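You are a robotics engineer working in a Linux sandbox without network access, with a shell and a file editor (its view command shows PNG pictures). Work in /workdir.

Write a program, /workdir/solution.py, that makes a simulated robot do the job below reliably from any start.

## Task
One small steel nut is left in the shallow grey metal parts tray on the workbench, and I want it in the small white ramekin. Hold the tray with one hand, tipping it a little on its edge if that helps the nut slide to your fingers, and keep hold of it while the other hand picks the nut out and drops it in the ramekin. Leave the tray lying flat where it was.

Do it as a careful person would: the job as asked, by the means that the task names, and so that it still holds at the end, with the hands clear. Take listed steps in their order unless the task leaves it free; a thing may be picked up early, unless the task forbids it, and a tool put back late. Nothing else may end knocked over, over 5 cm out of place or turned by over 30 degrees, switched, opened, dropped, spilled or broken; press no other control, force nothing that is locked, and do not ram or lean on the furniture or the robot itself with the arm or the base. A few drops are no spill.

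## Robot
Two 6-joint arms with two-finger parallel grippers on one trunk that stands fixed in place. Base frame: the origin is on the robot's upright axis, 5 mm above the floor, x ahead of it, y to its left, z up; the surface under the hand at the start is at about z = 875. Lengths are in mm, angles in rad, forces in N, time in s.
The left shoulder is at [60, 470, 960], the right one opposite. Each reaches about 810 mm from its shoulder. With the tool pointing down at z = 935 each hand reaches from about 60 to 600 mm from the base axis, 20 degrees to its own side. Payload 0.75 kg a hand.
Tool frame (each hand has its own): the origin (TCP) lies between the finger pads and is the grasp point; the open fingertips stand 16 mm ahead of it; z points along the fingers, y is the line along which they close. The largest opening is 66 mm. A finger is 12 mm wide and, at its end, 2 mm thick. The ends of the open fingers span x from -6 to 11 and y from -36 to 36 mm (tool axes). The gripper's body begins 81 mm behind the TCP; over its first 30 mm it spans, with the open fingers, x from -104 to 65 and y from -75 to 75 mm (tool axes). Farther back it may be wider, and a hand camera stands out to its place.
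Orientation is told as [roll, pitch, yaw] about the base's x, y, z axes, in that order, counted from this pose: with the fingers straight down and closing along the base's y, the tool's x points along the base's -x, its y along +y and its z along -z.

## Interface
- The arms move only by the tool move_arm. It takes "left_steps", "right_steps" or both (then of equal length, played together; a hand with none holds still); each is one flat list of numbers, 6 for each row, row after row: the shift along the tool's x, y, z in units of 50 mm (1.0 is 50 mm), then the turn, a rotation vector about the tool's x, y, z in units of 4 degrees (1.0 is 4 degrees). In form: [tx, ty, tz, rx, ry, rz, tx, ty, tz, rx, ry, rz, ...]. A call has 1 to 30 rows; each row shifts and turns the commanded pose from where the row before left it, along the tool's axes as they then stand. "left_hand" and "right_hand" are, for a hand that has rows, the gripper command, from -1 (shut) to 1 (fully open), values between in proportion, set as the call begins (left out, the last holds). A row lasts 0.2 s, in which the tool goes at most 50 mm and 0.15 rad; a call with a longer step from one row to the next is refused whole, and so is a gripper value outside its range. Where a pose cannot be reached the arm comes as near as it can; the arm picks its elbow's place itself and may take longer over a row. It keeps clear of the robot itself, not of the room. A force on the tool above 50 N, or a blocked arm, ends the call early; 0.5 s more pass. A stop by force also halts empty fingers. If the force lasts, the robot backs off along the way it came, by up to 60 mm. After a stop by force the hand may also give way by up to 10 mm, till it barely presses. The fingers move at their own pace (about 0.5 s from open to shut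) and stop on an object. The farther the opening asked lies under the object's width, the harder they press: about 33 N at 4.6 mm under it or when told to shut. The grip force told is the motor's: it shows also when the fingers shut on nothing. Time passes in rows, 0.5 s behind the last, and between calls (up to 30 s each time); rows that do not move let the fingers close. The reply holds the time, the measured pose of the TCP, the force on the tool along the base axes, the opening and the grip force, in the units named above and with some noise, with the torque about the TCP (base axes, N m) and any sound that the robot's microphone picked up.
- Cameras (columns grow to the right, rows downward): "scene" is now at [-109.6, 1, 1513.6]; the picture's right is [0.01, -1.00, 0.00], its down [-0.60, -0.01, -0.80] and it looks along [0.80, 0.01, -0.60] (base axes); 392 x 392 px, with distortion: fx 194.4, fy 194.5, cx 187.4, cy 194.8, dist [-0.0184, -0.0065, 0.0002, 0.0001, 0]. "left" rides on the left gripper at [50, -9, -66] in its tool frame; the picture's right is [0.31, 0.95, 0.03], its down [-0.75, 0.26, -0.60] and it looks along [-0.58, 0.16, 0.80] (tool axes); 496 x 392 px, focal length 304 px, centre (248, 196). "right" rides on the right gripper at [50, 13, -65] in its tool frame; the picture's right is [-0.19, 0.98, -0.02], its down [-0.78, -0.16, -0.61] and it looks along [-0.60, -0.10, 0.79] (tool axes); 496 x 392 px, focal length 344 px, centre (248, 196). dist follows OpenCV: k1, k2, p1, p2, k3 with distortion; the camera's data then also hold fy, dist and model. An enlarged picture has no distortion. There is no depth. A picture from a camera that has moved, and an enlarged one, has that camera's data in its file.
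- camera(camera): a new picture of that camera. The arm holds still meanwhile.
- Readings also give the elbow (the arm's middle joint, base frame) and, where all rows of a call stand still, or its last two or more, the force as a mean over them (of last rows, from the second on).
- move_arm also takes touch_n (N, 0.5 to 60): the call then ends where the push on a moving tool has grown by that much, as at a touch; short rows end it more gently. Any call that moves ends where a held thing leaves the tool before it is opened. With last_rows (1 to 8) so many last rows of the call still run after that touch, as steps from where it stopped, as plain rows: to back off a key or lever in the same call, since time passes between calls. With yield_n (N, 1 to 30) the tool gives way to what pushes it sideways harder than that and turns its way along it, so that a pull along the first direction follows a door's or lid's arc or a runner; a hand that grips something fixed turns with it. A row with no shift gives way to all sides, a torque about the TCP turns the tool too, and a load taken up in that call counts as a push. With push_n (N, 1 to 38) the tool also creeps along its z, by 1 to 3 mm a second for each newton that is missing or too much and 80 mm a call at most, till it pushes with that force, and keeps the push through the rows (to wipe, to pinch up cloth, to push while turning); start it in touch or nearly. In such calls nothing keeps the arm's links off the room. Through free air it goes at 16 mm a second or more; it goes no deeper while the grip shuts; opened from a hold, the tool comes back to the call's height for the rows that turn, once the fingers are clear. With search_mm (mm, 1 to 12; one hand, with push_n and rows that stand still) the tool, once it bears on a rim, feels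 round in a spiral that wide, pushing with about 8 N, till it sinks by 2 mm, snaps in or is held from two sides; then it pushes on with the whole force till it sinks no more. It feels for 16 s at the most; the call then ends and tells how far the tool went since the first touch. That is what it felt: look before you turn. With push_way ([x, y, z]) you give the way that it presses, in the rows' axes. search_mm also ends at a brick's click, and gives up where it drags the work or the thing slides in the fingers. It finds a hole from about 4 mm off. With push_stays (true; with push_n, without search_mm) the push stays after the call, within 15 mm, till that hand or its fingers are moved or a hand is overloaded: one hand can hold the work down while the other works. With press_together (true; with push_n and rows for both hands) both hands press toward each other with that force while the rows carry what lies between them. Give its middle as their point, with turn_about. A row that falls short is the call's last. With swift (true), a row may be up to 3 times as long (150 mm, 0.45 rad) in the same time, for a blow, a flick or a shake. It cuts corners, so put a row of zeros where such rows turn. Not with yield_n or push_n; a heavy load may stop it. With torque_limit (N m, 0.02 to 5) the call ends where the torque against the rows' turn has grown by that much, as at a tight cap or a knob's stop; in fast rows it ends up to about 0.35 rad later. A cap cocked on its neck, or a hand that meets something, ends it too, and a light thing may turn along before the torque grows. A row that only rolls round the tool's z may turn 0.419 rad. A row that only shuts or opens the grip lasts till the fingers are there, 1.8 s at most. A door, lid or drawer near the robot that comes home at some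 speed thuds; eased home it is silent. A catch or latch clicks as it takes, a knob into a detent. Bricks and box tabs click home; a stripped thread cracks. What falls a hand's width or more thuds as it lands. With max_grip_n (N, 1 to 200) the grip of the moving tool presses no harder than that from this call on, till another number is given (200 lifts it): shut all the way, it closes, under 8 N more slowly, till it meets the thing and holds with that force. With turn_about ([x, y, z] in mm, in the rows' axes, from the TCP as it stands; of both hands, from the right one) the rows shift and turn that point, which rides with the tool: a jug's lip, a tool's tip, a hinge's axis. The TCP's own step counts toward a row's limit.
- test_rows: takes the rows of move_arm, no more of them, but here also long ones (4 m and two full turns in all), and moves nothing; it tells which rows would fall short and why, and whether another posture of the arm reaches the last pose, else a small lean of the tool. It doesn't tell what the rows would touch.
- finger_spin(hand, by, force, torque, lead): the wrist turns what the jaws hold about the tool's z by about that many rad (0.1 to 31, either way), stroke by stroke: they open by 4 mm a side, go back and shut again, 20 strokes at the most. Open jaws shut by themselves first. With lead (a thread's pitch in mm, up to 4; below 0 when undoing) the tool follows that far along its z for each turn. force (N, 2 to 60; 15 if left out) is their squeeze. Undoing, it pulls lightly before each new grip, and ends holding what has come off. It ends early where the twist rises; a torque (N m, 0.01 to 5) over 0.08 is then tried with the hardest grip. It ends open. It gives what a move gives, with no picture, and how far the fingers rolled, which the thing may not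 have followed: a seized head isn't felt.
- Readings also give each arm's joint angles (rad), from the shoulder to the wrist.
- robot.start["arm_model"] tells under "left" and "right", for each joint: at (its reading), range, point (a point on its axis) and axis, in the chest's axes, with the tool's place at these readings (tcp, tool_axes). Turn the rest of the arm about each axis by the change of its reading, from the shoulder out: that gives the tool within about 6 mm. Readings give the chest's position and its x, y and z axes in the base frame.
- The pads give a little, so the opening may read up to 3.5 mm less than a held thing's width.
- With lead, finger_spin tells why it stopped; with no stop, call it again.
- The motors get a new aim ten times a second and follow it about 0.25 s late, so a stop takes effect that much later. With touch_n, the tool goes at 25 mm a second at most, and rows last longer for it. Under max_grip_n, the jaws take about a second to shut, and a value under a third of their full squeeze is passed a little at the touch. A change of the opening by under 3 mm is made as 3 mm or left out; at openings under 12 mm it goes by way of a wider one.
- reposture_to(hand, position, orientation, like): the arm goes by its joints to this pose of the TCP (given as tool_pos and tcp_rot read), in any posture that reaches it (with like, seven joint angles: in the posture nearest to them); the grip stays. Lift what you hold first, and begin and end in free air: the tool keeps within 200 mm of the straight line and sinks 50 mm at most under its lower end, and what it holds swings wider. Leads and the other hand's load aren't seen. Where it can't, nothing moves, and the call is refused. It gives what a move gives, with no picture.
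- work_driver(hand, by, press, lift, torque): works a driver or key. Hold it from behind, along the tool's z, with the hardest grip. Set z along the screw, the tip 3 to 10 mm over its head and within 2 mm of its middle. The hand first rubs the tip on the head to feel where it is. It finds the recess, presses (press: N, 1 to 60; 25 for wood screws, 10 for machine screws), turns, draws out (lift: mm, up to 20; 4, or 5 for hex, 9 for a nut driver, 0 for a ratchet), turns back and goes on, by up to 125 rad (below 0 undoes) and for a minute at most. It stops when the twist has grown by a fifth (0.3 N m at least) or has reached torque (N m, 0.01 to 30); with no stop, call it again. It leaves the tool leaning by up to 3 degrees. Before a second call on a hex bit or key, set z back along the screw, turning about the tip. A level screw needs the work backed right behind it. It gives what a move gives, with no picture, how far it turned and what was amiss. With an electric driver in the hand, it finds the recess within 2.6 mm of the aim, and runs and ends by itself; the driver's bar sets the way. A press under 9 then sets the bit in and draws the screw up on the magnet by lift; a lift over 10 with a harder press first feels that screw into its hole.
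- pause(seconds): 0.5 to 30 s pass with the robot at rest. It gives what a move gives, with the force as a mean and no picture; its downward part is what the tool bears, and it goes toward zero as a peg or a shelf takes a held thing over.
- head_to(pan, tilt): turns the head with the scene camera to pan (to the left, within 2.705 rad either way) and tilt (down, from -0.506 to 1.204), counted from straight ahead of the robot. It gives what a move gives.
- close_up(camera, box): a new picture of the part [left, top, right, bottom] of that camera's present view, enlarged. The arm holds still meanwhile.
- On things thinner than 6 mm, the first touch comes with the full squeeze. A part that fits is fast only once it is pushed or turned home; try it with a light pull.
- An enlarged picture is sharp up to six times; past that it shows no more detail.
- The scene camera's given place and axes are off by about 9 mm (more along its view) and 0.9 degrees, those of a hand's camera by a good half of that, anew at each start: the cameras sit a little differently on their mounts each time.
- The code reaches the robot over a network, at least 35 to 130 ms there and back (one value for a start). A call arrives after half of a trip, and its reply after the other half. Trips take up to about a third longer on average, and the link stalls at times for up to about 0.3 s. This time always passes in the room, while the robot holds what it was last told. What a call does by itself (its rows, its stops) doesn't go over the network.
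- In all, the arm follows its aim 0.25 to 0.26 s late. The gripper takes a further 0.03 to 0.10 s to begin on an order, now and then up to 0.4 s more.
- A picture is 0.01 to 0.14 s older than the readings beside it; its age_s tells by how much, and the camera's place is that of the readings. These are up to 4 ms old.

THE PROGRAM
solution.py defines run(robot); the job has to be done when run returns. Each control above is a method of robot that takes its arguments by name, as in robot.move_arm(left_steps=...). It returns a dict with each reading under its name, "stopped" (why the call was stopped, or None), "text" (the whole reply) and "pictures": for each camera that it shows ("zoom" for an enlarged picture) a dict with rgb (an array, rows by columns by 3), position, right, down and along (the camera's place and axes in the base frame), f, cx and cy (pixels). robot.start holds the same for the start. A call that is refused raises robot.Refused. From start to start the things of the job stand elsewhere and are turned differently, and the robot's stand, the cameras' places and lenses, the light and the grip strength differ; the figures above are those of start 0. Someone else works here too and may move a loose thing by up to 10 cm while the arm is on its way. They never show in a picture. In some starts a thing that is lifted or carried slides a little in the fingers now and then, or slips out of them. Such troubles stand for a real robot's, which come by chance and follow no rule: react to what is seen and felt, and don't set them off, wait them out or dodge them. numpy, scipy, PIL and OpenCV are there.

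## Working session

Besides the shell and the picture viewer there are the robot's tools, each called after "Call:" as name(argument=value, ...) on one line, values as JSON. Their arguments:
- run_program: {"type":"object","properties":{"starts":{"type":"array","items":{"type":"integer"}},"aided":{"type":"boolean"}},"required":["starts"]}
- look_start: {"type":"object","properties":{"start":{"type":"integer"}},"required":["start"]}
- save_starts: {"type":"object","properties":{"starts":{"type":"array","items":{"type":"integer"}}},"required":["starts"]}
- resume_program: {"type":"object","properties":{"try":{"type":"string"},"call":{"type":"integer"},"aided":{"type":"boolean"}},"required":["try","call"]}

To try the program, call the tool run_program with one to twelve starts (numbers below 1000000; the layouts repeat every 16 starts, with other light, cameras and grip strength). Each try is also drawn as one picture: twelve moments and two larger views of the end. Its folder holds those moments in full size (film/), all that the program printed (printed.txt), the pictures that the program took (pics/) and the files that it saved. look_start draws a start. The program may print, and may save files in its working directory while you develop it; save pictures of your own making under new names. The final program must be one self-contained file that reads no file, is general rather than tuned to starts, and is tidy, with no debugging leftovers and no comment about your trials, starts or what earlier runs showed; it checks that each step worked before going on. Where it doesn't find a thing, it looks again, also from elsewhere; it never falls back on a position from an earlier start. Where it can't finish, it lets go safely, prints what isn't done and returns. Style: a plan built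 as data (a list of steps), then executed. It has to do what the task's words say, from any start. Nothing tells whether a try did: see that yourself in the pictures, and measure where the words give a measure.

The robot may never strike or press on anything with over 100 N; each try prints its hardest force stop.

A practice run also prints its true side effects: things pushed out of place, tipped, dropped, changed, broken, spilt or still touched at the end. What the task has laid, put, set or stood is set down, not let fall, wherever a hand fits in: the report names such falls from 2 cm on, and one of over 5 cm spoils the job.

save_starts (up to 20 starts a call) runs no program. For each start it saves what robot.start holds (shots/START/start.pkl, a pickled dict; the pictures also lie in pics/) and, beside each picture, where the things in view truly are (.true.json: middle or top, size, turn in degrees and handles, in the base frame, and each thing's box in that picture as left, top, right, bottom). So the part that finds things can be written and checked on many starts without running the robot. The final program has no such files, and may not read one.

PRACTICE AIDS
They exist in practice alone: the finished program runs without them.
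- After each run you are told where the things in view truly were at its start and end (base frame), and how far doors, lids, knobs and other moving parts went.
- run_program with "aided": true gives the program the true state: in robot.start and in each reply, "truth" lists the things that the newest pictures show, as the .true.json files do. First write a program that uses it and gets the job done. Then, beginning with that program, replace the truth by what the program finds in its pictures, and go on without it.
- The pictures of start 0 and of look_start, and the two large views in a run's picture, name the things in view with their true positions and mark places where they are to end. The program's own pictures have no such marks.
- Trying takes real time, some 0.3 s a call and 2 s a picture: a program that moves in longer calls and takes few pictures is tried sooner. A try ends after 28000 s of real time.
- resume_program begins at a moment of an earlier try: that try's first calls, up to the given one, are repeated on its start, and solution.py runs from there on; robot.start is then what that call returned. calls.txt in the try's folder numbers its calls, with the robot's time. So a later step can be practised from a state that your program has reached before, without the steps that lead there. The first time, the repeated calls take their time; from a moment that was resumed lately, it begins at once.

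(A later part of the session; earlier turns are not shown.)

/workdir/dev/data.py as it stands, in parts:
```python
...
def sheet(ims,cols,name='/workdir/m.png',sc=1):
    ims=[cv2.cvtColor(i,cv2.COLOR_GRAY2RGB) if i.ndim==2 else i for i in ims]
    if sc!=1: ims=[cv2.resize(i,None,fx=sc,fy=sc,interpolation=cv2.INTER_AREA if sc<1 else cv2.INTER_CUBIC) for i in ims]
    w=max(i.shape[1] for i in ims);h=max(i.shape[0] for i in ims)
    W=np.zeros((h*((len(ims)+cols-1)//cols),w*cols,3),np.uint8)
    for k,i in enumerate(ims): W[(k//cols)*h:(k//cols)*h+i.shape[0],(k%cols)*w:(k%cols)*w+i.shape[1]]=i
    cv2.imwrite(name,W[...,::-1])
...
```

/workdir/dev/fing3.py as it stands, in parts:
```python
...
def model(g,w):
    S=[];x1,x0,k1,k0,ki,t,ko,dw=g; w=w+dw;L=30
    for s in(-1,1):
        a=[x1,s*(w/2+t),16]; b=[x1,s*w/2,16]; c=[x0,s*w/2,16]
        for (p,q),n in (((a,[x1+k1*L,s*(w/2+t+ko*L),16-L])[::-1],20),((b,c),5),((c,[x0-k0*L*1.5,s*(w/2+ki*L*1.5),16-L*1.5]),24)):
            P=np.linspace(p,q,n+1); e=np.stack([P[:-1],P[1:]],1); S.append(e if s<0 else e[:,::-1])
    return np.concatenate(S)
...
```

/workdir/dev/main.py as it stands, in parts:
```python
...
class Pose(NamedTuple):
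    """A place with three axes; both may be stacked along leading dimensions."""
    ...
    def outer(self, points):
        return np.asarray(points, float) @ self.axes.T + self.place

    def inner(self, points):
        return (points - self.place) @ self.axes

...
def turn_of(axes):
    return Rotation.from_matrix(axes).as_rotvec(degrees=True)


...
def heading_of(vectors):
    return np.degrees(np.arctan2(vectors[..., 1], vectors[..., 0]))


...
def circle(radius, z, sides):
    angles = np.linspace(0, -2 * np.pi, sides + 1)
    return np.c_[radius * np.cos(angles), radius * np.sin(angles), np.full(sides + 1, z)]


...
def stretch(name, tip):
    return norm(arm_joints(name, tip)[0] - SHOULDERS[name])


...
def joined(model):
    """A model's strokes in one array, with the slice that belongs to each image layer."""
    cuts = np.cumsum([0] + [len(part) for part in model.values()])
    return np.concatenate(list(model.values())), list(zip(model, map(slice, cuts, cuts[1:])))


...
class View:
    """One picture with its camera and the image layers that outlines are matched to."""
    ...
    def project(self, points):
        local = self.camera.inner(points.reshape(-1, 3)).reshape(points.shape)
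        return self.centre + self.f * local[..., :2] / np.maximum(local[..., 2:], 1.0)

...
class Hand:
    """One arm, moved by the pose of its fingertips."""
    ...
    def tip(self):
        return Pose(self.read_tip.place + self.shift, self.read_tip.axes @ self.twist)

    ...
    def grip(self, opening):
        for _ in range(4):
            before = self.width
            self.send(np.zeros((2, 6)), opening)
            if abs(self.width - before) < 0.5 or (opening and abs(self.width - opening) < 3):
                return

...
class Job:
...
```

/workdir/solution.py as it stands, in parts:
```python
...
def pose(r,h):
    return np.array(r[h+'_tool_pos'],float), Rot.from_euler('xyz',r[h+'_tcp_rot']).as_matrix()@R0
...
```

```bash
        """Takes every hand that is not on the tray out of the way, setting down a nut that it still has."""
        if self.holder and not self.holder.holds(WALL_WIDTHS):
            self.let_go()
        for hand in self.hands:
            if hand is not self.holder:
                self.withdraw(hand)

    def withdraw(self, hand):
        if self.scene.bench is not None:
            hand.back_off(self.scene.bench)
        hand.park()

    def locate_nut(self):
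        scene = self.scene
        if self.nut_is_in:
            return
        for places, half in scene.nut_areas():
            fit = find_nut(scene.zoom(places.mean(0), half), places, 1)
            if fit.score > 0.4:
                scene.nut, self.nut_is_in = fit.pose.place, scene.in_ramekin(fit.pose.place)
                return
        raise Setback("the nut is not to be seen")

    def check_unmoved(self):
        before = self.scene.ramekin
        self.scene.survey()
        if norm(self.scene.ramekin.place - before.place) > 12:
            raise Setback("the ramekin has been moved")

    # Acting

    def hold_tray(self, hand, grip):
        tray = self.scene.tray
        for back, shift, twist in ((125, 14, 3), (80, 5, 1.5)):
            hand.go(grip.backed(back), 20, 40, WALL_OPENING)
            if not hand.find_itself(self.look(hand), tray_model, tray, shift, twist):
                raise Setback("the tray is not where it was seen")
        hand.go(grip.backed(35), 8)
        hand.go(grip, 6, 12)
        self.holder, self.home = hand, self.home or tray
        hand.grip(0)
        self.check_hold()

    def slide_tray(self, goal, distance, angle):
        """Slides the held tray flat along the bench until the scene camera sees it at a goal."""
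        scene, hand = self.scene, self.holder
        for _ in range(7):
            fit = scene.fit_tray(scene.tray)
            if fit.score < 0.35:
                raise Setback("the tray has not followed the hand")
            scene.move_tray(fit.pose)
            if self.tray_is_at(goal, distance, angle):
                return
            tray, tip = scene.tray, hand.tip
            hand.drive(Pose(goal.outer(tray.inner(tip.place)), goal.axes @ tray.axes.T @ tip.axes), 10)
            scene.move_tray(tray.shifted(level(hand.tip.place - tip.place)))
            self.check_hold()
        raise Setback("the tray does not slide to its place")

    def sight_nut(self, view, reach):
        scene = self.scene
        fit = find_nut(view, scene.resting(scene.nut + grid(reach, reach, 1.5)), 2)
        if fit.score < 0.36:
            raise Setback("the nut is not where it was seen")
        scene.nut = fit.pose.place

    def pick_nut(self, hand, axes):
        scene = self.scene
        rest = 5 * abs(axes[2, 0]) * UP

        def at_nut():
            return Pose(scene.nut + rest, axes)

        for back, shift, twist in ((125, 14, 3), (75, 5, 1.5)):
            hand.go(at_nut().backed(back), 20, 40, NUT_OPENING)
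            if not hand.find_itself(self.look(hand), tray_model, scene.tray, shift, twist):
                raise Setback("the tray is not where it was seen")
        self.sight_nut(self.look(hand), 25)
        if stretch(hand.name, hand.as_read(at_nut())) > FULL_REACH - 2:
            raise Setback("the nut is out of reach")
        for _ in range(3):
            for back in (42, 18):
                hand.go(at_nut().backed(back), 7)
                self.sight_nut(self.look(hand), 15)
            hand.drive(at_nut().shifted(-6 * UP), 8)
            if hand.tip.place[2] < at_nut().place[2] - 4:
                hand.drive(hand.tip.shifted(-5 * UP), 8)
            hand.shift[2] += np.clip(at_nut().place[2] - hand.tip.place[2], -6, 6)
            self.sight_nut(self.look(hand), 15)
            miss = (hand.tip.place - at_nut().place) @ yawed(heading_of(axes[:, 1]))
            if (abs(miss) < [7, 3.5, 2]).all():
                break
        else:
            raise Setback("the fingers do not get round the nut")
        self.check_hold()
        hand.grip(0)
        if not hand.holds(NUT_WIDTHS):
            raise Setback("the fingers missed the nut")
        hand.go(at_nut().backed(72), 10)
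        if not hand.holds(NUT_WIDTHS):
            raise Setback("the nut slipped out of the fingers")

    def drop_nut(self, hand, drop):
        scene = self.scene
        for back, shift in ((60, 12), (38, 4)):
            hand.go(drop.backed(back), 14, 20)
            if not hand.holds(NUT_WIDTHS):
                raise Setback("the nut slipped out of the fingers")
            if not hand.find_itself(self.look(hand), ramekin_model, scene.ramekin, shift, 0):
                raise Setback("the ramekin is not where it was seen")
        hand.go(drop, 6, 10)
        self.check_hold()
        hand.grip(hand.width + 8)
        hand.go(drop.backed(70), 15)
        fit = find_nut(self.look(hand), scene.nut_areas()[1][0], 2)
        self.nut_is_in = fit.score > 0.36 and scene.in_ramekin(fit.pose.place)
        if not self.nut_is_in:
            raise Setback("the nut does not show in the ramekin")
        scene.nut = fit.pose.place

    def let_go(self):
        hand, self.holder = self.holder, None
        hand.drive(hand.tip.shifted(6 * UP), 6, WALL_OPENING / 2)
        hand.grip(WALL_OPENING / 2)
        self.withdraw(hand)

    def check_tray(self):
        self.scene.survey()
        if not self.tray_is_home():
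            raise Setback("the tray is not lying where it was")

    # Planning

    def looking_plan(self):
        return [Step("clear the view", self.clear_view),
                Step("find the tray and the ramekin", self.scene.survey),
                Step("find the nut", self.locate_nut)]

    def working_plan(self):
        plan = []
        if not self.nut_is_in or not (self.holder or self.tray_is_home()):
            holder, stance = self.best_stance()
            picker = self.other(holder)
            if not self.holder:
                plan += [Step("take hold of the tray", self.hold_tray, (holder, stance.grip))]
            if not self.nut_is_in:
                plan += [Step("bring the nut within reach", self.slide_tray, (self.scene.tray.shifted(stance.slide), 8, 4)),
                         Step("see that the ramekin is still there", self.check_unmoved),
                         Step("pick the nut up", self.pick_nut, (picker, stance.pick.axes)),
                         Step("drop the nut in the ramekin", self.drop_nut, (picker, stance.drop)),
                         Step("take the picking hand away", self.withdraw, (picker,))]
        if plan or self.holder:
            plan += [Step("put the tray where it was", self.slide_tray, (self.home or self.scene.tray, 4, 2)),
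                     Step("let go of the tray", self.let_go)]
        return plan + [Step("see that the tray lies where it was", self.check_tray)]

    def best_stance(self):
        grips = [(self.holder, None)] if self.holder else [(hand, wall) for hand in self.hands for wall in range(4)]
        options = [(*choose_stance(self.scene, hand, None if self.nut_is_in else self.other(hand), wall), hand)
                   for hand, wall in grips]
        _, risk, stance, holder = min(options, key=lambda option: option[0])
        if risk > 400:
            raise Setback("the hands have no safe way to the things")
        return holder, stance


def execute(plan):
    for step in plan:
        try:
            step.action(*step.arguments)
        except Setback as setback:
            raise Setback(f"could not {step.what}: {setback}") from setback


def run(robot):
    job = Job(robot)
    for _ in range(ATTEMPTS):
        try:
            execute(job.looking_plan())
            execute(job.working_plan())
        except Setback as setback:
            print(f"Looking again, {setback}.")
        else:
            print("Done: the nut is in the ramekin and the tray lies where it was.")
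            return
EOF
cat > dev/t6.py <<'EOF'
import main,time,sys
from main import *; from data import *
np.set_printoptions(suppress=True,precision=0,linewidth=200)
W=pickle.load(open('wides.pkl','rb')); W.pop(0)
class H:
    def __init__(s,n): s.name=n
    def as_read(s,t): return t
def scene_of(i):
    d=W[i]; t=d['truth']['bolt tray']; c=np.array(t['centre'])-[0,0,15]; rc=np.array(d['truth']['ramekin']['centre'])-[0,0,21]
    v=View(d['pic']); S=Scene(None,[]); S.tray=fit_model(v,tray_model,Pose(c,yawed(t['yaw']+90)),(12,12,0),(0,0,3)).pose; S.bench=c[2]
    S.ramekin=fit_model(v,ramekin_model,Pose(rc,np.eye(3)),(12,12,0)).pose; S.nut=S.tray.outer([0,30,4]); S.map_clutter(v); return S
def desc(t): return f'{heading_of(-t.axes[:,0]):4.0f}/{np.degrees(np.arcsin(-t.axes[2,0])):3.0f}'
if __name__=='__main__':
  ims=[]
  for i in W:
    t0=time.time(); S=scene_of(i); t1=time.time()
    o=[(*choose_stance(S,H(a),H(b),w),a,w) for a,b in(('right','left'),('left','right')) for w in range(4)]
    o.sort(key=lambda a:a[0])
    for c,r,s,a,w in o[:2]: print(i,a,w,round(c),round(r),'grip',S.tray.inner(s.grip.place)[:2],desc(s.grip),'slide',s.slide[:2],'pick',desc(s.pick),'drop',desc(s.drop))
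    print('      ',[(a[0],w,round(c)) for c,r,s,a,w in o[2:]],round(t1-t0,1),round(time.time()-t1,1))
    h=(S.air_gaps<0).sum(2)*6; im=cv2.applyColorMap(np.clip(h,0,255).astype(np.uint8),cv2.COLORMAP_TURBO)[...,::-1].copy(); im[(h==0)&(S.floor_gaps<0)]=128
    im=cv2.resize(im,None,fx=3,fy=3,interpolation=0); px=lambda p:(((p-S.corner)/2+1)[...,1::-1]).astype(np.int32)
    s=o[0][2]; a=o[0][3]; b='left' if a=='right' else 'right'
    cv2.polylines(im,[px(S.tray.outer(tray_ring(0,0))),px(S.tray.outer(tray_ring(0,0))+s.slide),px(S.ramekin.outer(circle(42,0,20)))],0,(255,255,255))
    for n,t,col in((a,s.grip.shifted(s.slide),(255,0,255)),(b,s.pick,(0,255,0)),(b,s.drop,(255,255,0))):
        for m,r in zip(*arm_balls(n,t)): cv2.circle(im,px(m).tolist(),int(r/2),col,1)
    im=im[::-1,::-1].copy(); cv2.putText(im,str(i),(200,25),0,0.8,(255,255,255),2); ims.append(im)
  sheet(ims,4)
EOF
cd dev && time python t6.py
```

```text
1 right 3 1 0 grip [-12. -98.]    2/ 21 slide [-0.  0.] pick  -53/ 22 drop  -38/ 20
1 right 0 1 0 grip [-68. -66.]   92/ 23 slide [-0. -0.] pick  -50/ 22 drop  -37/ 20
       [('r', 2, 3148), ('l', 2, 8907), ('l', 1, 9996), ('l', 0, 10331), ('r', 1, 12869), ('l', 3, 13309)] 0.5 6.0
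2 right 0 1 0 grip [-68. -65.]   89/ 22 slide [-0. -0.] pick  -55/ 22 drop  -48/ 21
2 right 3 2 0 grip [-34. -98.]   -1/ 20 slide [-0. -0.] pick  -59/ 22 drop  -45/ 20
       [('l', 2, 1302), ('l', 0, 2084), ('l', 3, 3665), ('r', 2, 4401), ('l', 1, 4774), ('r', 1, 19314)] 0.5 6.9
3 right 3 29 0 grip [-23. -98.]    3/ 19 slide [-35.  37.] pick  -49/ 30 drop  -52/ 20
3 right 0 29 0 grip [-68. -54.]   93/ 20 slide [-33.  39.] pick  -49/ 30 drop  -53/ 19
       [('r', 2, 191), ('l', 1, 254), ('r', 1, 301), ('l', 0, 441), ('l', 2, 6710), ('l', 3, 35697)] 0.5 7.0
4 right 0 90 0 grip [-68. -63.]   83/ 20 slide [-159.   63.] pick  -55/ 30 drop  -41/ 21
4 right 3 90 0 grip [  1. -98.]   -7/ 23 slide [-160.   63.] pick  -58/ 30 drop  -45/ 20
       [('r', 2, 1487), ('r', 1, 1815), ('l', 1, 6360), ('l', 0, 8880), ('l', 2, 48440), ('l', 3, 56367)] 0.5 6.0
5 right 3 0 0 grip [  7. -98.]   -1/ 20 slide [ 0. -0.] pick  -50/ 20 drop  -39/ 20
5 right 0 1 0 grip [-68. -66.]   89/ 22 slide [-0. -0.] pick  -54/ 22 drop  -37/ 20
       [('r', 2, 4), ('r', 1, 4830), ('l', 2, 7837), ('l', 1, 7985), ('l', 0, 7999), ('l', 3, 9949)] 0.5 6.5
6 right 3 1 0 grip [-10. -98.]   -1/ 21 slide [0. 0.] pick  -55/ 23 drop  -59/ 19
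6 right 0 3 0 grip [-68. -49.]   89/ 22 slide [ 0. -0.] pick  -63/ 25 drop  -55/ 20
       [('l', 0, 90), ('l', 2, 1096), ('l', 1, 1710), ('r', 2, 3184), ('l', 3, 4480), ('r', 1, 15783)] 0.4 6.2
7 right 0 16 0 grip [-68. -64.]   91/ 19 slide [-15.  18.] pick  -49/ 30 drop  -53/ 20
7 right 3 16 0 grip [  5. -98.]    1/ 20 slide [-15.  19.] pick  -49/ 30 drop  -56/ 21
       [('r', 2, 20), ('l', 0, 230), ('l', 1, 588), ('r', 1, 3792), ('l', 2, 5242), ('l', 3, 25621)] 0.5 6.2
8 right 3 3 0 grip [  2. -98.]   -2/ 20 slide [0. 0.] pick  -45/ 28 drop  -56/ 20
8 right 0 3 0 grip [-68. -66.]   88/ 21 slide [-0. -0.] pick  -46/ 28 drop  -57/ 21
       [('l', 0, 32), ('r', 2, 504), ('l', 1, 517), ('l', 2, 2882), ('r', 1, 8302), ('l', 3, 8619)] 0.4 6.9
9 right 3 40 0 grip [  2. -98.]   -7/ 20 slide [-46.  56.] pick  -45/ 30 drop  -46/ 21
9 right 0 41 0 grip [-68. -63.]   83/ 22 slide [-48.  54.] pick  -48/ 30 drop  -41/ 22
       [('r', 2, 200), ('l', 1, 845), ('l', 0, 2102), ('r', 1, 2299), ('l', 2, 20217), ('l', 3, 23404)] 0.4 6.1
10 right 0 24 0 grip [-68. -59.]   94/ 20 slide [-22.  21.] pick  -46/ 30 drop  -16/ 23
10 right 3 24 0 grip [ -5. -98.]    4/ 21 slide [-22.  22.] pick  -46/ 30 drop  -16/ 23
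       [('r', 1, 935), ('l', 0, 1266), ('l', 1, 1922), ('r', 2, 3477), ('l', 2, 6286), ('l', 3, 21823)] 0.4 5.7
11 right 3 23 0 grip [ -7. -98.]    2/ 21 slide [-26.  26.] pick  -47/ 30 drop  -60/ 20
11 right 0 23 0 grip [-68. -64.]   92/ 20 slide [-25.  28.] pick  -49/ 30 drop  -58/ 21
       [('l', 0, 36), ('l', 1, 502), ('r', 2, 686), ('r', 1, 3359), ('l', 2, 6099), ('l', 3, 24916)] 0.4 5.6
12 right 3 21 1 grip [ -3. -98.]   -5/ 19 slide [-22.  17.] pick  -45/ 30 drop  -36/ 12
12 right 0 22 1 grip [-68. -62.]   85/ 23 slide [-19.  21.] pick  -46/ 30 drop  -34/ 12
       [('r', 2, 1428), ('r', 1, 8644), ('l', 1, 12273), ('l', 0, 12941), ('l', 3, 21436), ('l', 2, 22843)] 0.4 5.3
13 right 0 1 0 grip [-68. -66.]   95/ 21 slide [-0. -0.] pick  -49/ 22 drop  -51/ 21
13 right 3 1 0 grip [-24. -98.]    5/ 20 slide [0. 0.] pick  -52/ 22 drop  -54/ 20
       [('l', 0, 199), ('l', 2, 440), ('r', 2, 6071), ('l', 1, 6385), ('l', 3, 8010), ('r', 1, 8889)] 0.4 6.6
14 right 3 2 0 grip [  6. -98.]   -4/ 20 slide [0. 0.] pick  -45/ 26 drop  -51/ 20
14 right 0 3 0 grip [-68. -56.]   86/ 21 slide [0. 0.] pick  -57/ 28 drop  -52/ 20
       [('l', 0, 63), ('r', 2, 236), ('l', 1, 1482), ('l', 2, 3300), ('r', 1, 8016), ('l', 3, 8957)] 0.4 7.0
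15 right 0 53 0 grip [-68. -65.]   96/ 21 slide [-48.  84.] pick  -38/ 30 drop  -53/ 22
15 right 3 53 0 grip [ -1. -98.]    6/ 19 slide [-48.  84.] pick  -38/ 30 drop  -58/ 20
       [('r', 1, 976), ('l', 0, 1987), ('l', 1, 2234), ('r', 2, 4898), ('l', 2, 14536), ('l', 3, 52644)] 0.4 6.4
real	1m41.766s
user	1m43.320s
sys	0m0.359s
```

View /workdir/m.png

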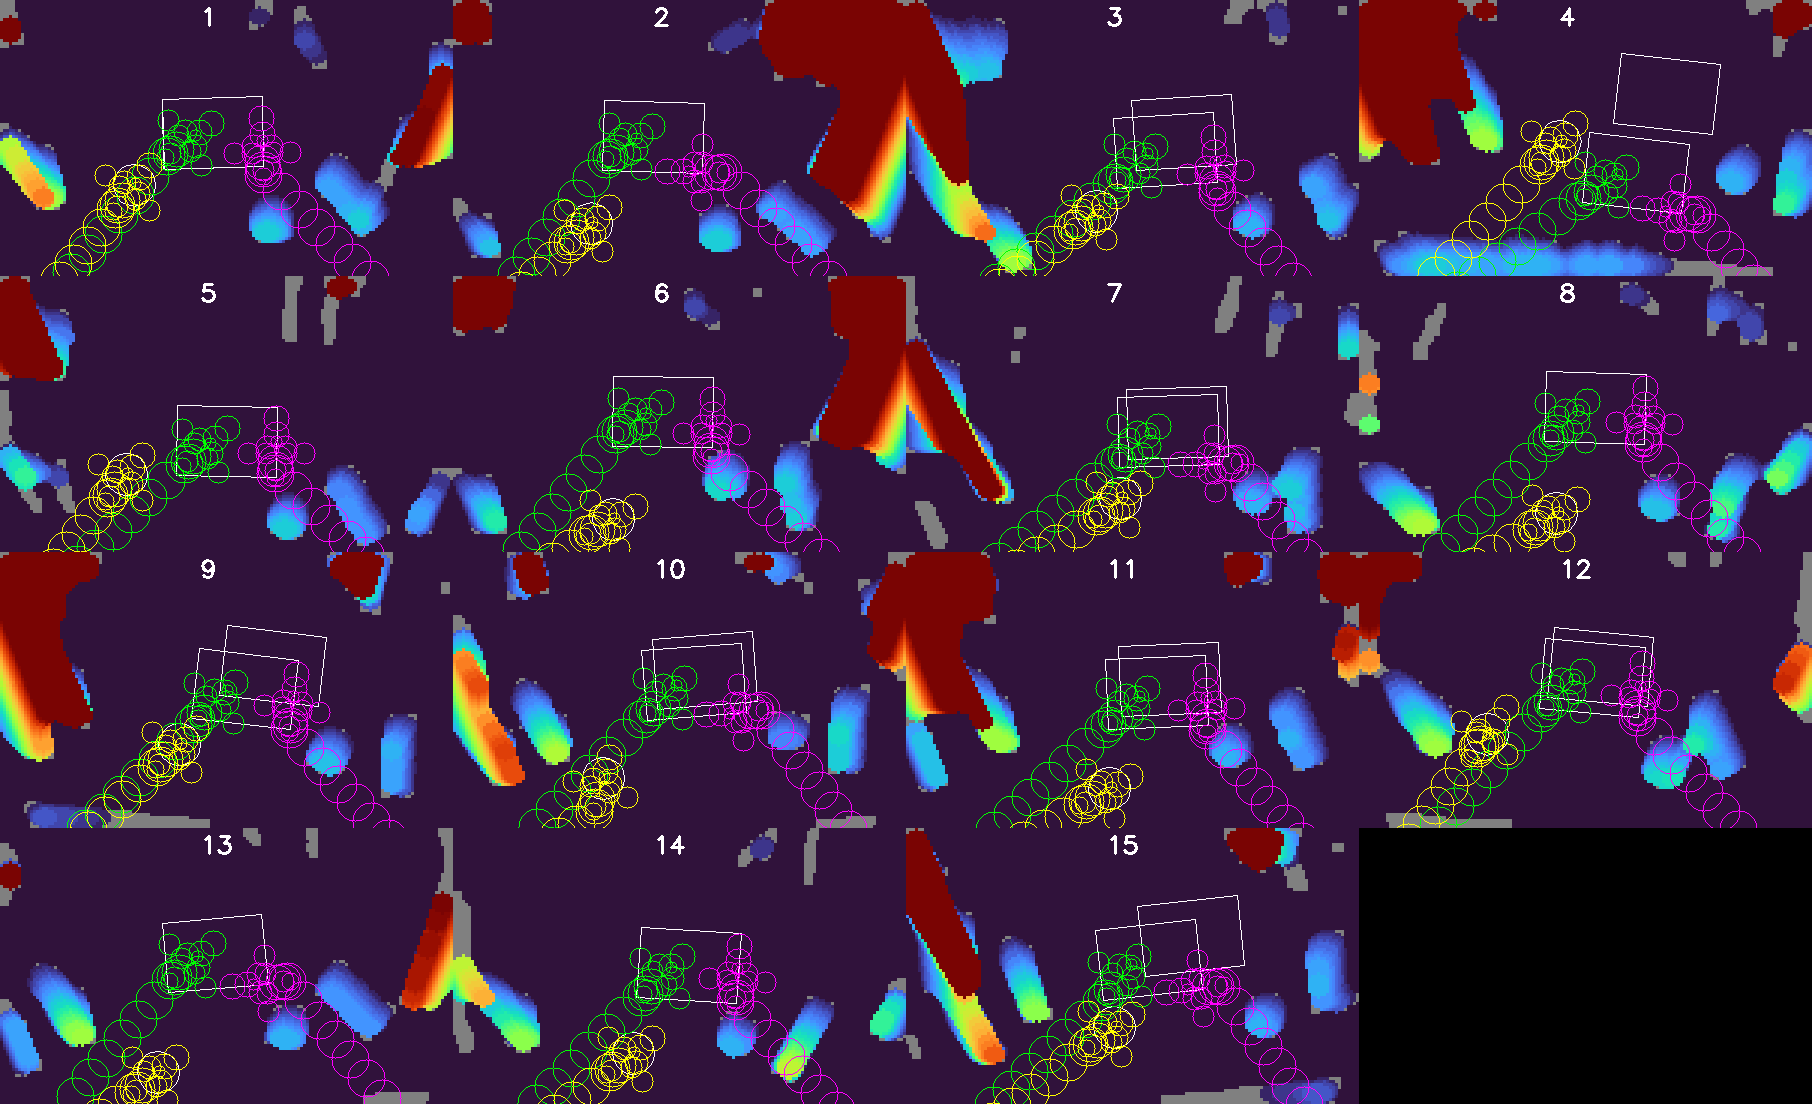

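```bash
cd /workdir && cat > dev/wrap.py <<'EOF'


import pickle as _pk, sys as _sys, copy as _copy
np.set_printoptions(suppress=True, precision=1, linewidth=220)
_L = None; _FITS = []; _N = [0]
def _P(*a): print(*a, file=_L, flush=True)
_vi = View.__init__
def _vinit(s, p): _vi(s, p); s.rgb = np.array(p["rgb"]); s.n = _N[0]
View.__init__ = _vinit
_fm = fit_model
def fit_model(view, model, guess, *a, **k):
    f = _fm(view, model, guess, *a, **k); name = model.__name__
    _FITS.append(dict(n=view.n, name=name, rgb=view.rgb, camera=tuple(view.camera), f=view.f, centre=view.centre, open=np.packbits(view.open > .5, 1),
                      guess=tuple(guess), pose=tuple(f.pose), score=f.score, a=a, k=k))
    if name != "nut_model": _P(f"    #{view.n} fit {name} {f.score:.2f}", f.pose.place - guess.place, turn_of(f.pose.axes @ guess.axes.T))
    return f
_fn = find_nut
def find_nut(view, *a):
    k = len(_FITS); f = _fn(view, *a)
    _P(f"    #{view.n} nut", [round(x["score"], 2) for x in _FITS[k:]], f.pose and f.pose.place); return f
_dr = Hand.drive
def _drive(s, t, *a, **k):
    try: _dr(s, t, *a, **k)
    finally: _P(f"    #{_N[0]} {s.name} to", t.place, "err", s.tip.place - t.place, "F", np.round(s.readings[s.name + "_force"]), "w", s.width, "d", round(stretch(s.name, s.read_tip)))
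Hand.drive = _drive
_fi = Hand.find_itself
def _find(s, *a, **k):
    r = _fi(s, *a, **k); _P("       ", r, "shift", s.shift, "twist", turn_of(s.twist)); return r
Hand.find_itself = _find
_bs = Job.best_stance
def _best(s):
    h, st = _bs(s); S = s.scene
    d = lambda t: f"{heading_of(-t.axes[:,0]):.0f}/{np.degrees(np.arcsin(-t.axes[2,0])):.0f}"
    _P("  STANCE", h.name, S.tray.inner(st.grip.place), d(st.grip), "slide", st.slide, "pick", d(st.pick), "drop", d(st.drop), "tray", S.tray.place, "ram", S.ramekin.place); return h, st
Job.best_stance = _best
_ex = execute
def execute(plan):
    for st in plan:
        _P("STEP", st.what)
        try: _ex([st])
        except Setback as e: _P("SETBACK", e); raise
class _Proxy:
    def __init__(s, r): s._r = r; s.start = r.start; s.Refused = r.Refused
    def __getattr__(s, n):
        def call(**k):
            _N[0] += 1; r = getattr(s._r, n)(**k)
            extra = [l for l in r["text"].splitlines() if any(w in l for w in ("reach", "sound", "heard", "stopped", "thud"))]
            if extra: _P("    !!", extra)
            return r
        return call
_run = run
def run(robot):
    global _L
    _L = open("log.txt", "w")
    try: _run(_Proxy(robot))
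    finally: _pk.dump(_FITS, open("fits.pkl", "wb"))
EOF
cat dev/main.py dev/wrap.py > solution.py
```

```text
(no output)
```

Call:
run_program(starts=[0,4,5])

```text
start 0: the program ran to its end; ended at 126 s after 129 calls; force stops 0; side effects: bolt tray was pushed out of place; bolt tray is still touched; steel nut is still touched; picture: runs/007_start0/film.png
truly, at the start (base frame, mm): bolt tray middle [574.0, -62.0, 890.0], turned -97.0 degrees; steel nut middle [578.0, -32.0, 882.0], turned -97.0 degrees; ramekin middle [421.0, 35.0, 896.0], turned 176.0 degrees; tin of beeswax middle [396.0, -154.0, 885.0], turned -92.0 degrees; boot brush middle [393.0, -283.0, 895.0], turned -87.0 degrees; empty ginger beer can middle [419.0, 344.0, 932.0], turned -141.0 degrees; rubber boot middle [361.0, -525.0, 1061.0], turned -112.0 degrees; empty lemonade can middle [414.0, 441.0, 932.0], turned -72.0 degrees
truly, at the end (base frame, mm): bolt tray middle [547.0, 25.0, 890.0], turned -97.0 degrees; steel nut middle [258.0, 245.0, 1343.0], turned -113.0 degrees; ramekin middle [421.0, 35.0, 896.0], turned 176.0 degrees; tin of beeswax middle [396.0, -154.0, 885.0], turned -92.0 degrees; boot brush middle [393.0, -283.0, 895.0], turned -87.0 degrees; screwdriver middle [763.0, -220.0, 888.0], turned -96.0 degrees; eight millimetre spanner middle [696.0, -335.0, 877.0], turned -105.0 degrees; screwdriver middle [766.0, -276.0, 887.0], turned -96.0 degrees; ten millimetre spanner middle [658.0, -405.0, 877.0], turned -79.0 degrees; empty ginger beer can middle [419.0, 344.0, 932.0], turned -141.0 degrees; twelve millimetre spanner middle [706.0, -471.0, 877.0], turned -97.0 degrees
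truly, parts that move: can crusher ram slides from 0 (shut) to 122 (open) mm: -0 at the start, -0 to -0 on the way, -0 at the end; can crusher lever turns from 0 (shut) to 115 (open) degrees: -0 at the start, -0 to -0 on the way, -0 at the end
Looking again, could not take hold of the tray: the tray is not where it was seen.
Looking again, could not pick the nut up: the nut is out of reach.
Looking again, could not drop the nut in the ramekin: the left hand did not get where it was sent.
Looking again, could not find the nut: the nut is not to be seen.
Looking again, could not find the nut: the nut is not to be seen.
Looking again, could not find the nut: the nut is not to be seen.
Looking again, could not find the nut: the nut is not to be seen.
Looking again, could not find the nut: the nut is not to be seen.

start 4: the program ran to its end; ended at 190 s after 201 calls; force stops 1, the hardest at 50 N; side effects: bolt tray was pushed out of place; bolt tray is still touched; picture: runs/007_start4/film.png
truly, at the start (base frame, mm): bolt tray middle [613.0, -165.0, 890.0], turned -96.0 degrees; steel nut middle [616.0, -135.0, 882.0], turned -96.0 degrees; ramekin middle [517.0, 50.0, 896.0], turned 38.0 degrees; tin of beeswax middle [445.0, -300.0, 885.0], turned -41.0 degrees; empty ginger beer can middle [521.0, 198.0, 932.0], turned -92.0 degrees; boot brush middle [426.0, -405.0, 895.0], turned -100.0 degrees; empty lemonade can middle [491.0, 323.0, 932.0], turned -63.0 degrees; rubber boot middle [411.0, -609.0, 1061.0], turned -115.0 degrees
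truly, at the end (base frame, mm): bolt tray middle [462.0, -108.0, 890.0], turned -100.0 degrees; steel nut middle [482.0, -57.0, 882.0], turned -114.0 degrees; ramekin middle [517.0, 50.0, 896.0], turned 38.0 degrees; tin of beeswax middle [445.0, -300.0, 885.0], turned -41.0 degrees; boot brush middle [426.0, -405.0, 895.0], turned -100.0 degrees; empty ginger beer can middle [521.0, 198.0, 932.0], turned -92.0 degrees; empty lemonade can middle [491.0, 323.0, 932.0], turned -63.0 degrees; screwdriver middle [779.0, -319.0, 887.0], turned -73.0 degrees; rubber boot middle [411.0, -609.0, 1061.0], turned -115.0 degrees; screwdriver middle [754.0, -388.0, 887.0], turned -92.0 degrees
truly, parts that move: can crusher ram slides from 0 (shut) to 122 (open) mm: -0 at the start, -0 to -0 on the way, -0 at the end
Looking again, could not pick the nut up: the nut is not where it was seen.
Looking again, could not pick the nut up: the left hand did not get where it was sent.
Looking again, could not pick the nut up: the nut is not where it was seen.
Looking again, could not pick the nut up: stopped in row 2 (left hand): the force on the tool passed its limit at 50 N (the readings are from after the stop) (hand on the other arm); the commanded pose is now the measured one.
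Looking again, could not pick the nut up: the tray is not where it was seen.
Looking again, could not pick the nut up: the nut is out of reach.
Looking again, could not pick the nut up: the left hand did not get where it was sent.
Looking again, could not pick the nut up: the nut is not where it was seen.

start 5: the program ran to its end; ended at 131 s after 122 calls; force stops 0; side effects: none; picture: runs/007_start5/film.png
truly, at the start (base frame, mm): bolt tray middle [489.0, 9.0, 891.0], turned -90.0 degrees; steel nut middle [489.0, 39.0, 883.0], turned -90.0 degrees; ramekin middle [418.0, 208.0, 897.0], turned -168.0 degrees; empty ginger beer can middle [340.0, 343.0, 934.0], turned -124.0 degrees; tin of beeswax middle [330.0, -112.0, 886.0], turned -52.0 degrees; boot brush middle [342.0, -242.0, 896.0], turned -59.0 degrees; empty lemonade can middle [261.0, 451.0, 934.0], turned -132.0 degrees; can crusher ram middle [496.0, 510.0, 1054.0], slid to -0.0 (shut 0.0, open 122.0); can crusher lever middle [542.0, 475.0, 1239.0], turned to -0.0 degrees (shut 0.0, open 115.0); empty tonic can middle [356.0, 558.0, 934.0], turned -65.0 degrees; rubber boot middle [366.0, -479.0, 1062.0], turned -63.0 degrees
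truly, at the end (base frame, mm): bolt tray middle [488.0, 7.0, 891.0], turned -91.0 degrees; steel nut middle [431.0, 202.0, 884.0], turned -154.0 degrees; ramekin middle [418.0, 208.0, 897.0], turned -168.0 degrees; can crusher lever middle [542.0, 475.0, 1239.0], turned to -0.0 degrees (shut 0.0, open 115.0); rubber boot middle [366.0, -479.0, 1062.0], turned -63.0 degrees; empty ginger beer can middle [340.0, 343.0, 934.0], turned -124.0 degrees
truly, parts that move: can crusher ram slides from 0 (shut) to 122 (open) mm: -0 at the start, -0 to -0 on the way, -0 at the end; can crusher lever turns from 0 (shut) to 115 (open) degrees: -0 at the start, -0 to -0 on the way, -0 at the end
Looking again, could not pick the nut up: the nut is not where it was seen.
Looking again, could not pick the nut up: the nut is out of reach.
Looking again, could not pick the nut up: the tray is not where it was seen.
Looking again, could not pick the nut up: the tray is not where it was seen.
Done: the nut is in the ramekin and the tray lies where it was.
```

```bash
cd /workdir && head -62 runs/007_start5/log.txt | cut -c1-170; echo; grep -A1 "fit tray" runs/007_start0/log.txt | grep -B1 shift | grep -v '^--' | cut -c1-150
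```

```text
    #0 fit <lambda> 0.62 [ 2.  -4.8 -5.8] [0. 0. 0.]
    #0 fit <lambda> 0.57 [ 3.2 -0.5  0.6] [0. 0. 0.]
STEP clear the view
    #1 right to [ 206.9 -197.  1340. ] err [-0.7 -2.4 -4.1] F [-3.  1. -9.] w 66.0 d 523
    #2 left to [ 261.1  234.1 1340. ] err [ 0.4 -1.5 -7.7] F [-0. -3. -5.] w 66.0 d 522
STEP find the tray and the ramekin
    #6 fit tray_model 0.69 [10.8 -0.5 -2.4] [ 0.   0.  -0.6]
    #7 fit ramekin_model 0.67 [-1.3 -0.5  0. ] [0. 0. 0.]
STEP find the nut
    #8 nut [0.65, 0.17, 0.07, 0.18] [471.4  29.8 879.6]
  STANCE right [  6.8 -98.   13. ] -1/20 slide [-0. -0.  0.] pick -50/20 drop -38/20 tray [470.8  -0.5 875.6] ram [401.7 200.5 875.6]
STEP take hold of the tray
    #9 right to [ 434.1  -98.1 1006.1] err [ 2.1  3.4 10.4] F [-13. -17.  -8.] w 41.9 d 546
    #10 fit <lambda> 0.55 [ 4.  -3.8 -4.8] [0. 0. 0.]
    #10 fit tray_model 0.52 [23.1  1.5 -4. ] [-4.  -2.8  0.3]
        True shift [-16.7 -11.2  -0.4] twist [-3.7  2.8  1.8]
    #11 right to [449.4 -98.3 963.8] err [0.5 0.7 0.6] F [-12. -15.  -3.] w 41.9 d 557
    #12 fit <lambda> 0.52 [ 3.6 -4.9 -3.4] [0. 0. 0.]
    #12 fit tray_model 0.38 [-2.5  1.1  3.4] [ 1.1 -1.2  1. ]
        True shift [-14.  -10.5  -1.6] twist [-2.3  4.   2.3]
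    #13 right to [464.7 -98.4 921.5] err [-0.8  4.6  4.8] F [3. 6. 6.] w 41.9 d 541
    #14 right to [476.6 -98.5 888.6] err [-1.  -0.5 -1. ] F [2. 3. 6.] w 41.9 d 538
STEP bring the nut within reach
    #17 fit tray_model 0.58 [ 0.4 -0.3  0. ] [ 0.   0.  -0.9]
STEP see that the ramekin is still there
    #19 fit tray_model 0.58 [11.6 -0.8  0. ] [ 0.   0.  -1.4]
    #20 fit ramekin_model 0.67 [-1.2 -0.5  0. ] [0. 0. 0.]
STEP pick the nut up
    #21 left to [444.2  62.7 998.5] err [ 1.7 -1.4 13.4] F [-15.  14.  -7.] w 31.9 d 549
    #22 fit <lambda> 0.38 [-1.7 -0.1  4.9] [0. 0. 0.]
    #22 fit tray_model 0.50 [ 31.1   8.9 -18. ] [  0.3 -11.9  -1.6]
        True shift [ 0.5 -9.3 26.3] twist [ 8.1  7.5 -4.8]
    #23 left to [455.4  49.4 951.6] err [ 1.7 -1.2 -2.4] F [ 6. -4.  4.] w 31.9 d 500
    #24 fit <lambda> 0.35 [-2.9 -0.3  4.5] [0. 0. 0.]
    #24 fit tray_model 0.42 [29.2 -2.  -3.7] [ 0.2 -1.2  0.2]
        True shift [-26.9  -6.9  30.7] twist [ 9.1  8.  -5. ]
    #25 fit <lambda> 0.35 [-2.9 -0.1  4.2] [0. 0. 0.]
    #25 nut [0.54, 0.17, 0.17, 0.13] [473.6  13.5 879.6]
    #26 left to [464.2  24.6 920.7] err [-4.   1.7  0.7] F [-12.  13.   1.] w 31.9 d 524
    #27 fit <lambda> 0.38 [-1.3 -1.2  3.1] [0. 0. 0.]
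    #27 nut [0.01, 0.01, 0.0, 0.02] [482.2  -3.8 879.6]
SETBACK could not pick the nut up: the nut is not where it was seen
STEP clear the view
    #28 left to [ 437.4   52.8 1015.6] err [  3.6  -3.7 -19.5] F [ 13. -15.  -0.] w 31.9 d 521
    #29 left to [ 268.   240.2 1340. ] err [-5.7  5.8  7.9] F [ 1. -2. -8.] w 31.9 d 471
STEP find the tray and the ramekin
    #31 fit tray_model 0.57 [12.5 -1.   0. ] [ 0.   0.  -1.6]
    #32 fit ramekin_model 0.67 [-1.2 -0.6  0. ] [0. 0. 0.]
STEP find the nut
    #33 nut [0.61, 0.17, 0.07, 0.18] [515.3  71.4 879.6]
  STANCE right [  6.8 -97.8  10.9] -0/20 slide [-11.7  11.2   0. ] pick -72/3 drop -38/23 tray [472.5  -1.  875.6] ram [401.8 200.4 875.6]
STEP bring the nut within reach
    #34 fit tray_model 0.57 [-0.5 -0.   0. ] [ 0.   0.  -0.2]
    #35 right to [465.5 -87.7 886.5] err [ 3.7 -5.   0.3] F [-12. -17.   0.] w 2.2 d 538
    #36 fit tray_model 0.57 [1.  0.4 0. ] [ 0.   0.  -0.4]
STEP see that the ramekin is still there
    #38 fit tray_model 0.58 [5.6 5.6 0. ] [ 0.   0.  -2.2]
    #39 fit ramekin_model 0.67 [-1.2 -0.5  0. ] [0. 0. 0.]
STEP pick the nut up
    #40 left to [ 501.1   89.2 1004.7] err [ 1.  -1.9  2.8] F [-21.  17.  -9.] w 31.9 d 593
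    #41 fit <lambda> 0.38 [-1.4 -1.6  4.1] [0. 0. 0.]
    #41 fit tray_model 0.44 [-5.1  7.8  4.5] [5.5 1.8 2.9]

    #10 fit tray_model 0.49 [ 8.8 14.8 -7. ] [ 1.2  0.9 -2.2]
        True shift [ -7.2 -14.1   8.1] twist [ 0.1 -0.9 -2.5]
    #12 fit tray_model 0.34 [ 2.6 -1.7 -2.1] [-0.6  0.3 -0.2]
        False shift [ -7.2 -14.1   8.1] twist [ 0.1 -0.9 -2.5]
    #22 fit tray_model 0.43 [-6.4  2.1  4.4] [ 0.8 -2.4  1.1]
        True shift [  3.  -13.6   6.9] twist [ 1.5  1.4 -1.8]
    #25 fit tray_model 0.36 [ 5.5 -2.8 -4.6] [-1.3 -0.1 -1.1]
        True shift [ -0.5 -13.7   9.4] twist [-0.1  1.7 -2.4]
    #49 fit tray_model 0.49 [13.8 11.4 -8.5] [ 1.2 -0.6  1. ]
        True shift [-11.3  -7.8   7.8] twist [ 1.6 -0.5  0.2]
    #51 fit tray_model 0.45 [12.8 -0.1 -3.2] [0.9 4.  0.6]
        True shift [-28.4  -6.3   8.1] twist [-0.1 -3.8  1.9]
    #69 fit tray_model 0.46 [-4.6  0.6  2.4] [ 0.1 -1.  -0.7]
        True shift [-22.5  -7.3   6.3] twist [ 0.2 -3.1  0.9]
    #71 fit tray_model 0.40 [-1.2  0.6 -0.2] [-0.4  0.3  0. ]
        True shift [-21.7  -8.4   6.7] twist [-0.2 -3.1  1.1]
```

```bash
cd /workdir/dev && cat > fits.py <<'EOF'
import sys,pickle,main
from main import *; from data import sheet
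np.set_printoptions(suppress=True,precision=1,linewidth=200)
def load(run): 
    F=pickle.load(open(f'/workdir/runs/{run}/fits.pkl','rb'))
    for f in F: f['run']=run
    return F
def view(f):
    A=f['camera'][1]; v=View(dict(rgb=f['rgb'],position=f['camera'][0],right=A[:,0],down=A[:,1],along=A[:,2],f=f['f'],cx=f['centre'][0]+.5,cy=f['centre'][1]+.5))
    v.open=np.unpackbits(f['open'],1)[:,:f['rgb'].shape[1]].astype(np.float32); return v
def over(f,pose=None,score=None,extra=None):
    v=view(f); im=((f['rgb']/255.)**0.6*255).astype(np.uint8); im[v.open<.5]//=2; m=getattr(main,f['name'])
    for p,col in((extra or Pose(*f['guess']),(255,60,60)),(pose or Pose(*f['pose']),(0,255,0))):
        for e in v.project(p.outer(joined(m(p.inner(v.camera.place)))[0]).mean(1)):
            if abs(e).max()<2000: cv2.circle(im,(e*16).astype(int).tolist(),18,col,-1,cv2.LINE_AA,4)
    cv2.putText(im,f"{f['run'][4:]} #{f['n']} {score or f['score']:.2f}",(5,380),0,0.7,(0,255,255),2); return im
if __name__=='__main__':
    ims=[]
    for a in sys.argv[2:]:
        run,ns=a.split(':'); F=load(run)
        for n in ns.split(','):
            c=[f for f in F if f['n']==int(n.rstrip('n')) and f['name']!='<lambda>' and (f['name']=='nut_model')==n.endswith('n')]; ims.append(over(max(c,key=lambda f:f['score'])))
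    sheet(ims,min(len(ims),4 if float(sys.argv[1])<1 else 3),sc=float(sys.argv[1]))
EOF
python fits.py 1 007_start5:10,22,24,41 007_start0:12,22,49,51,71
```

```text
(no output)
```

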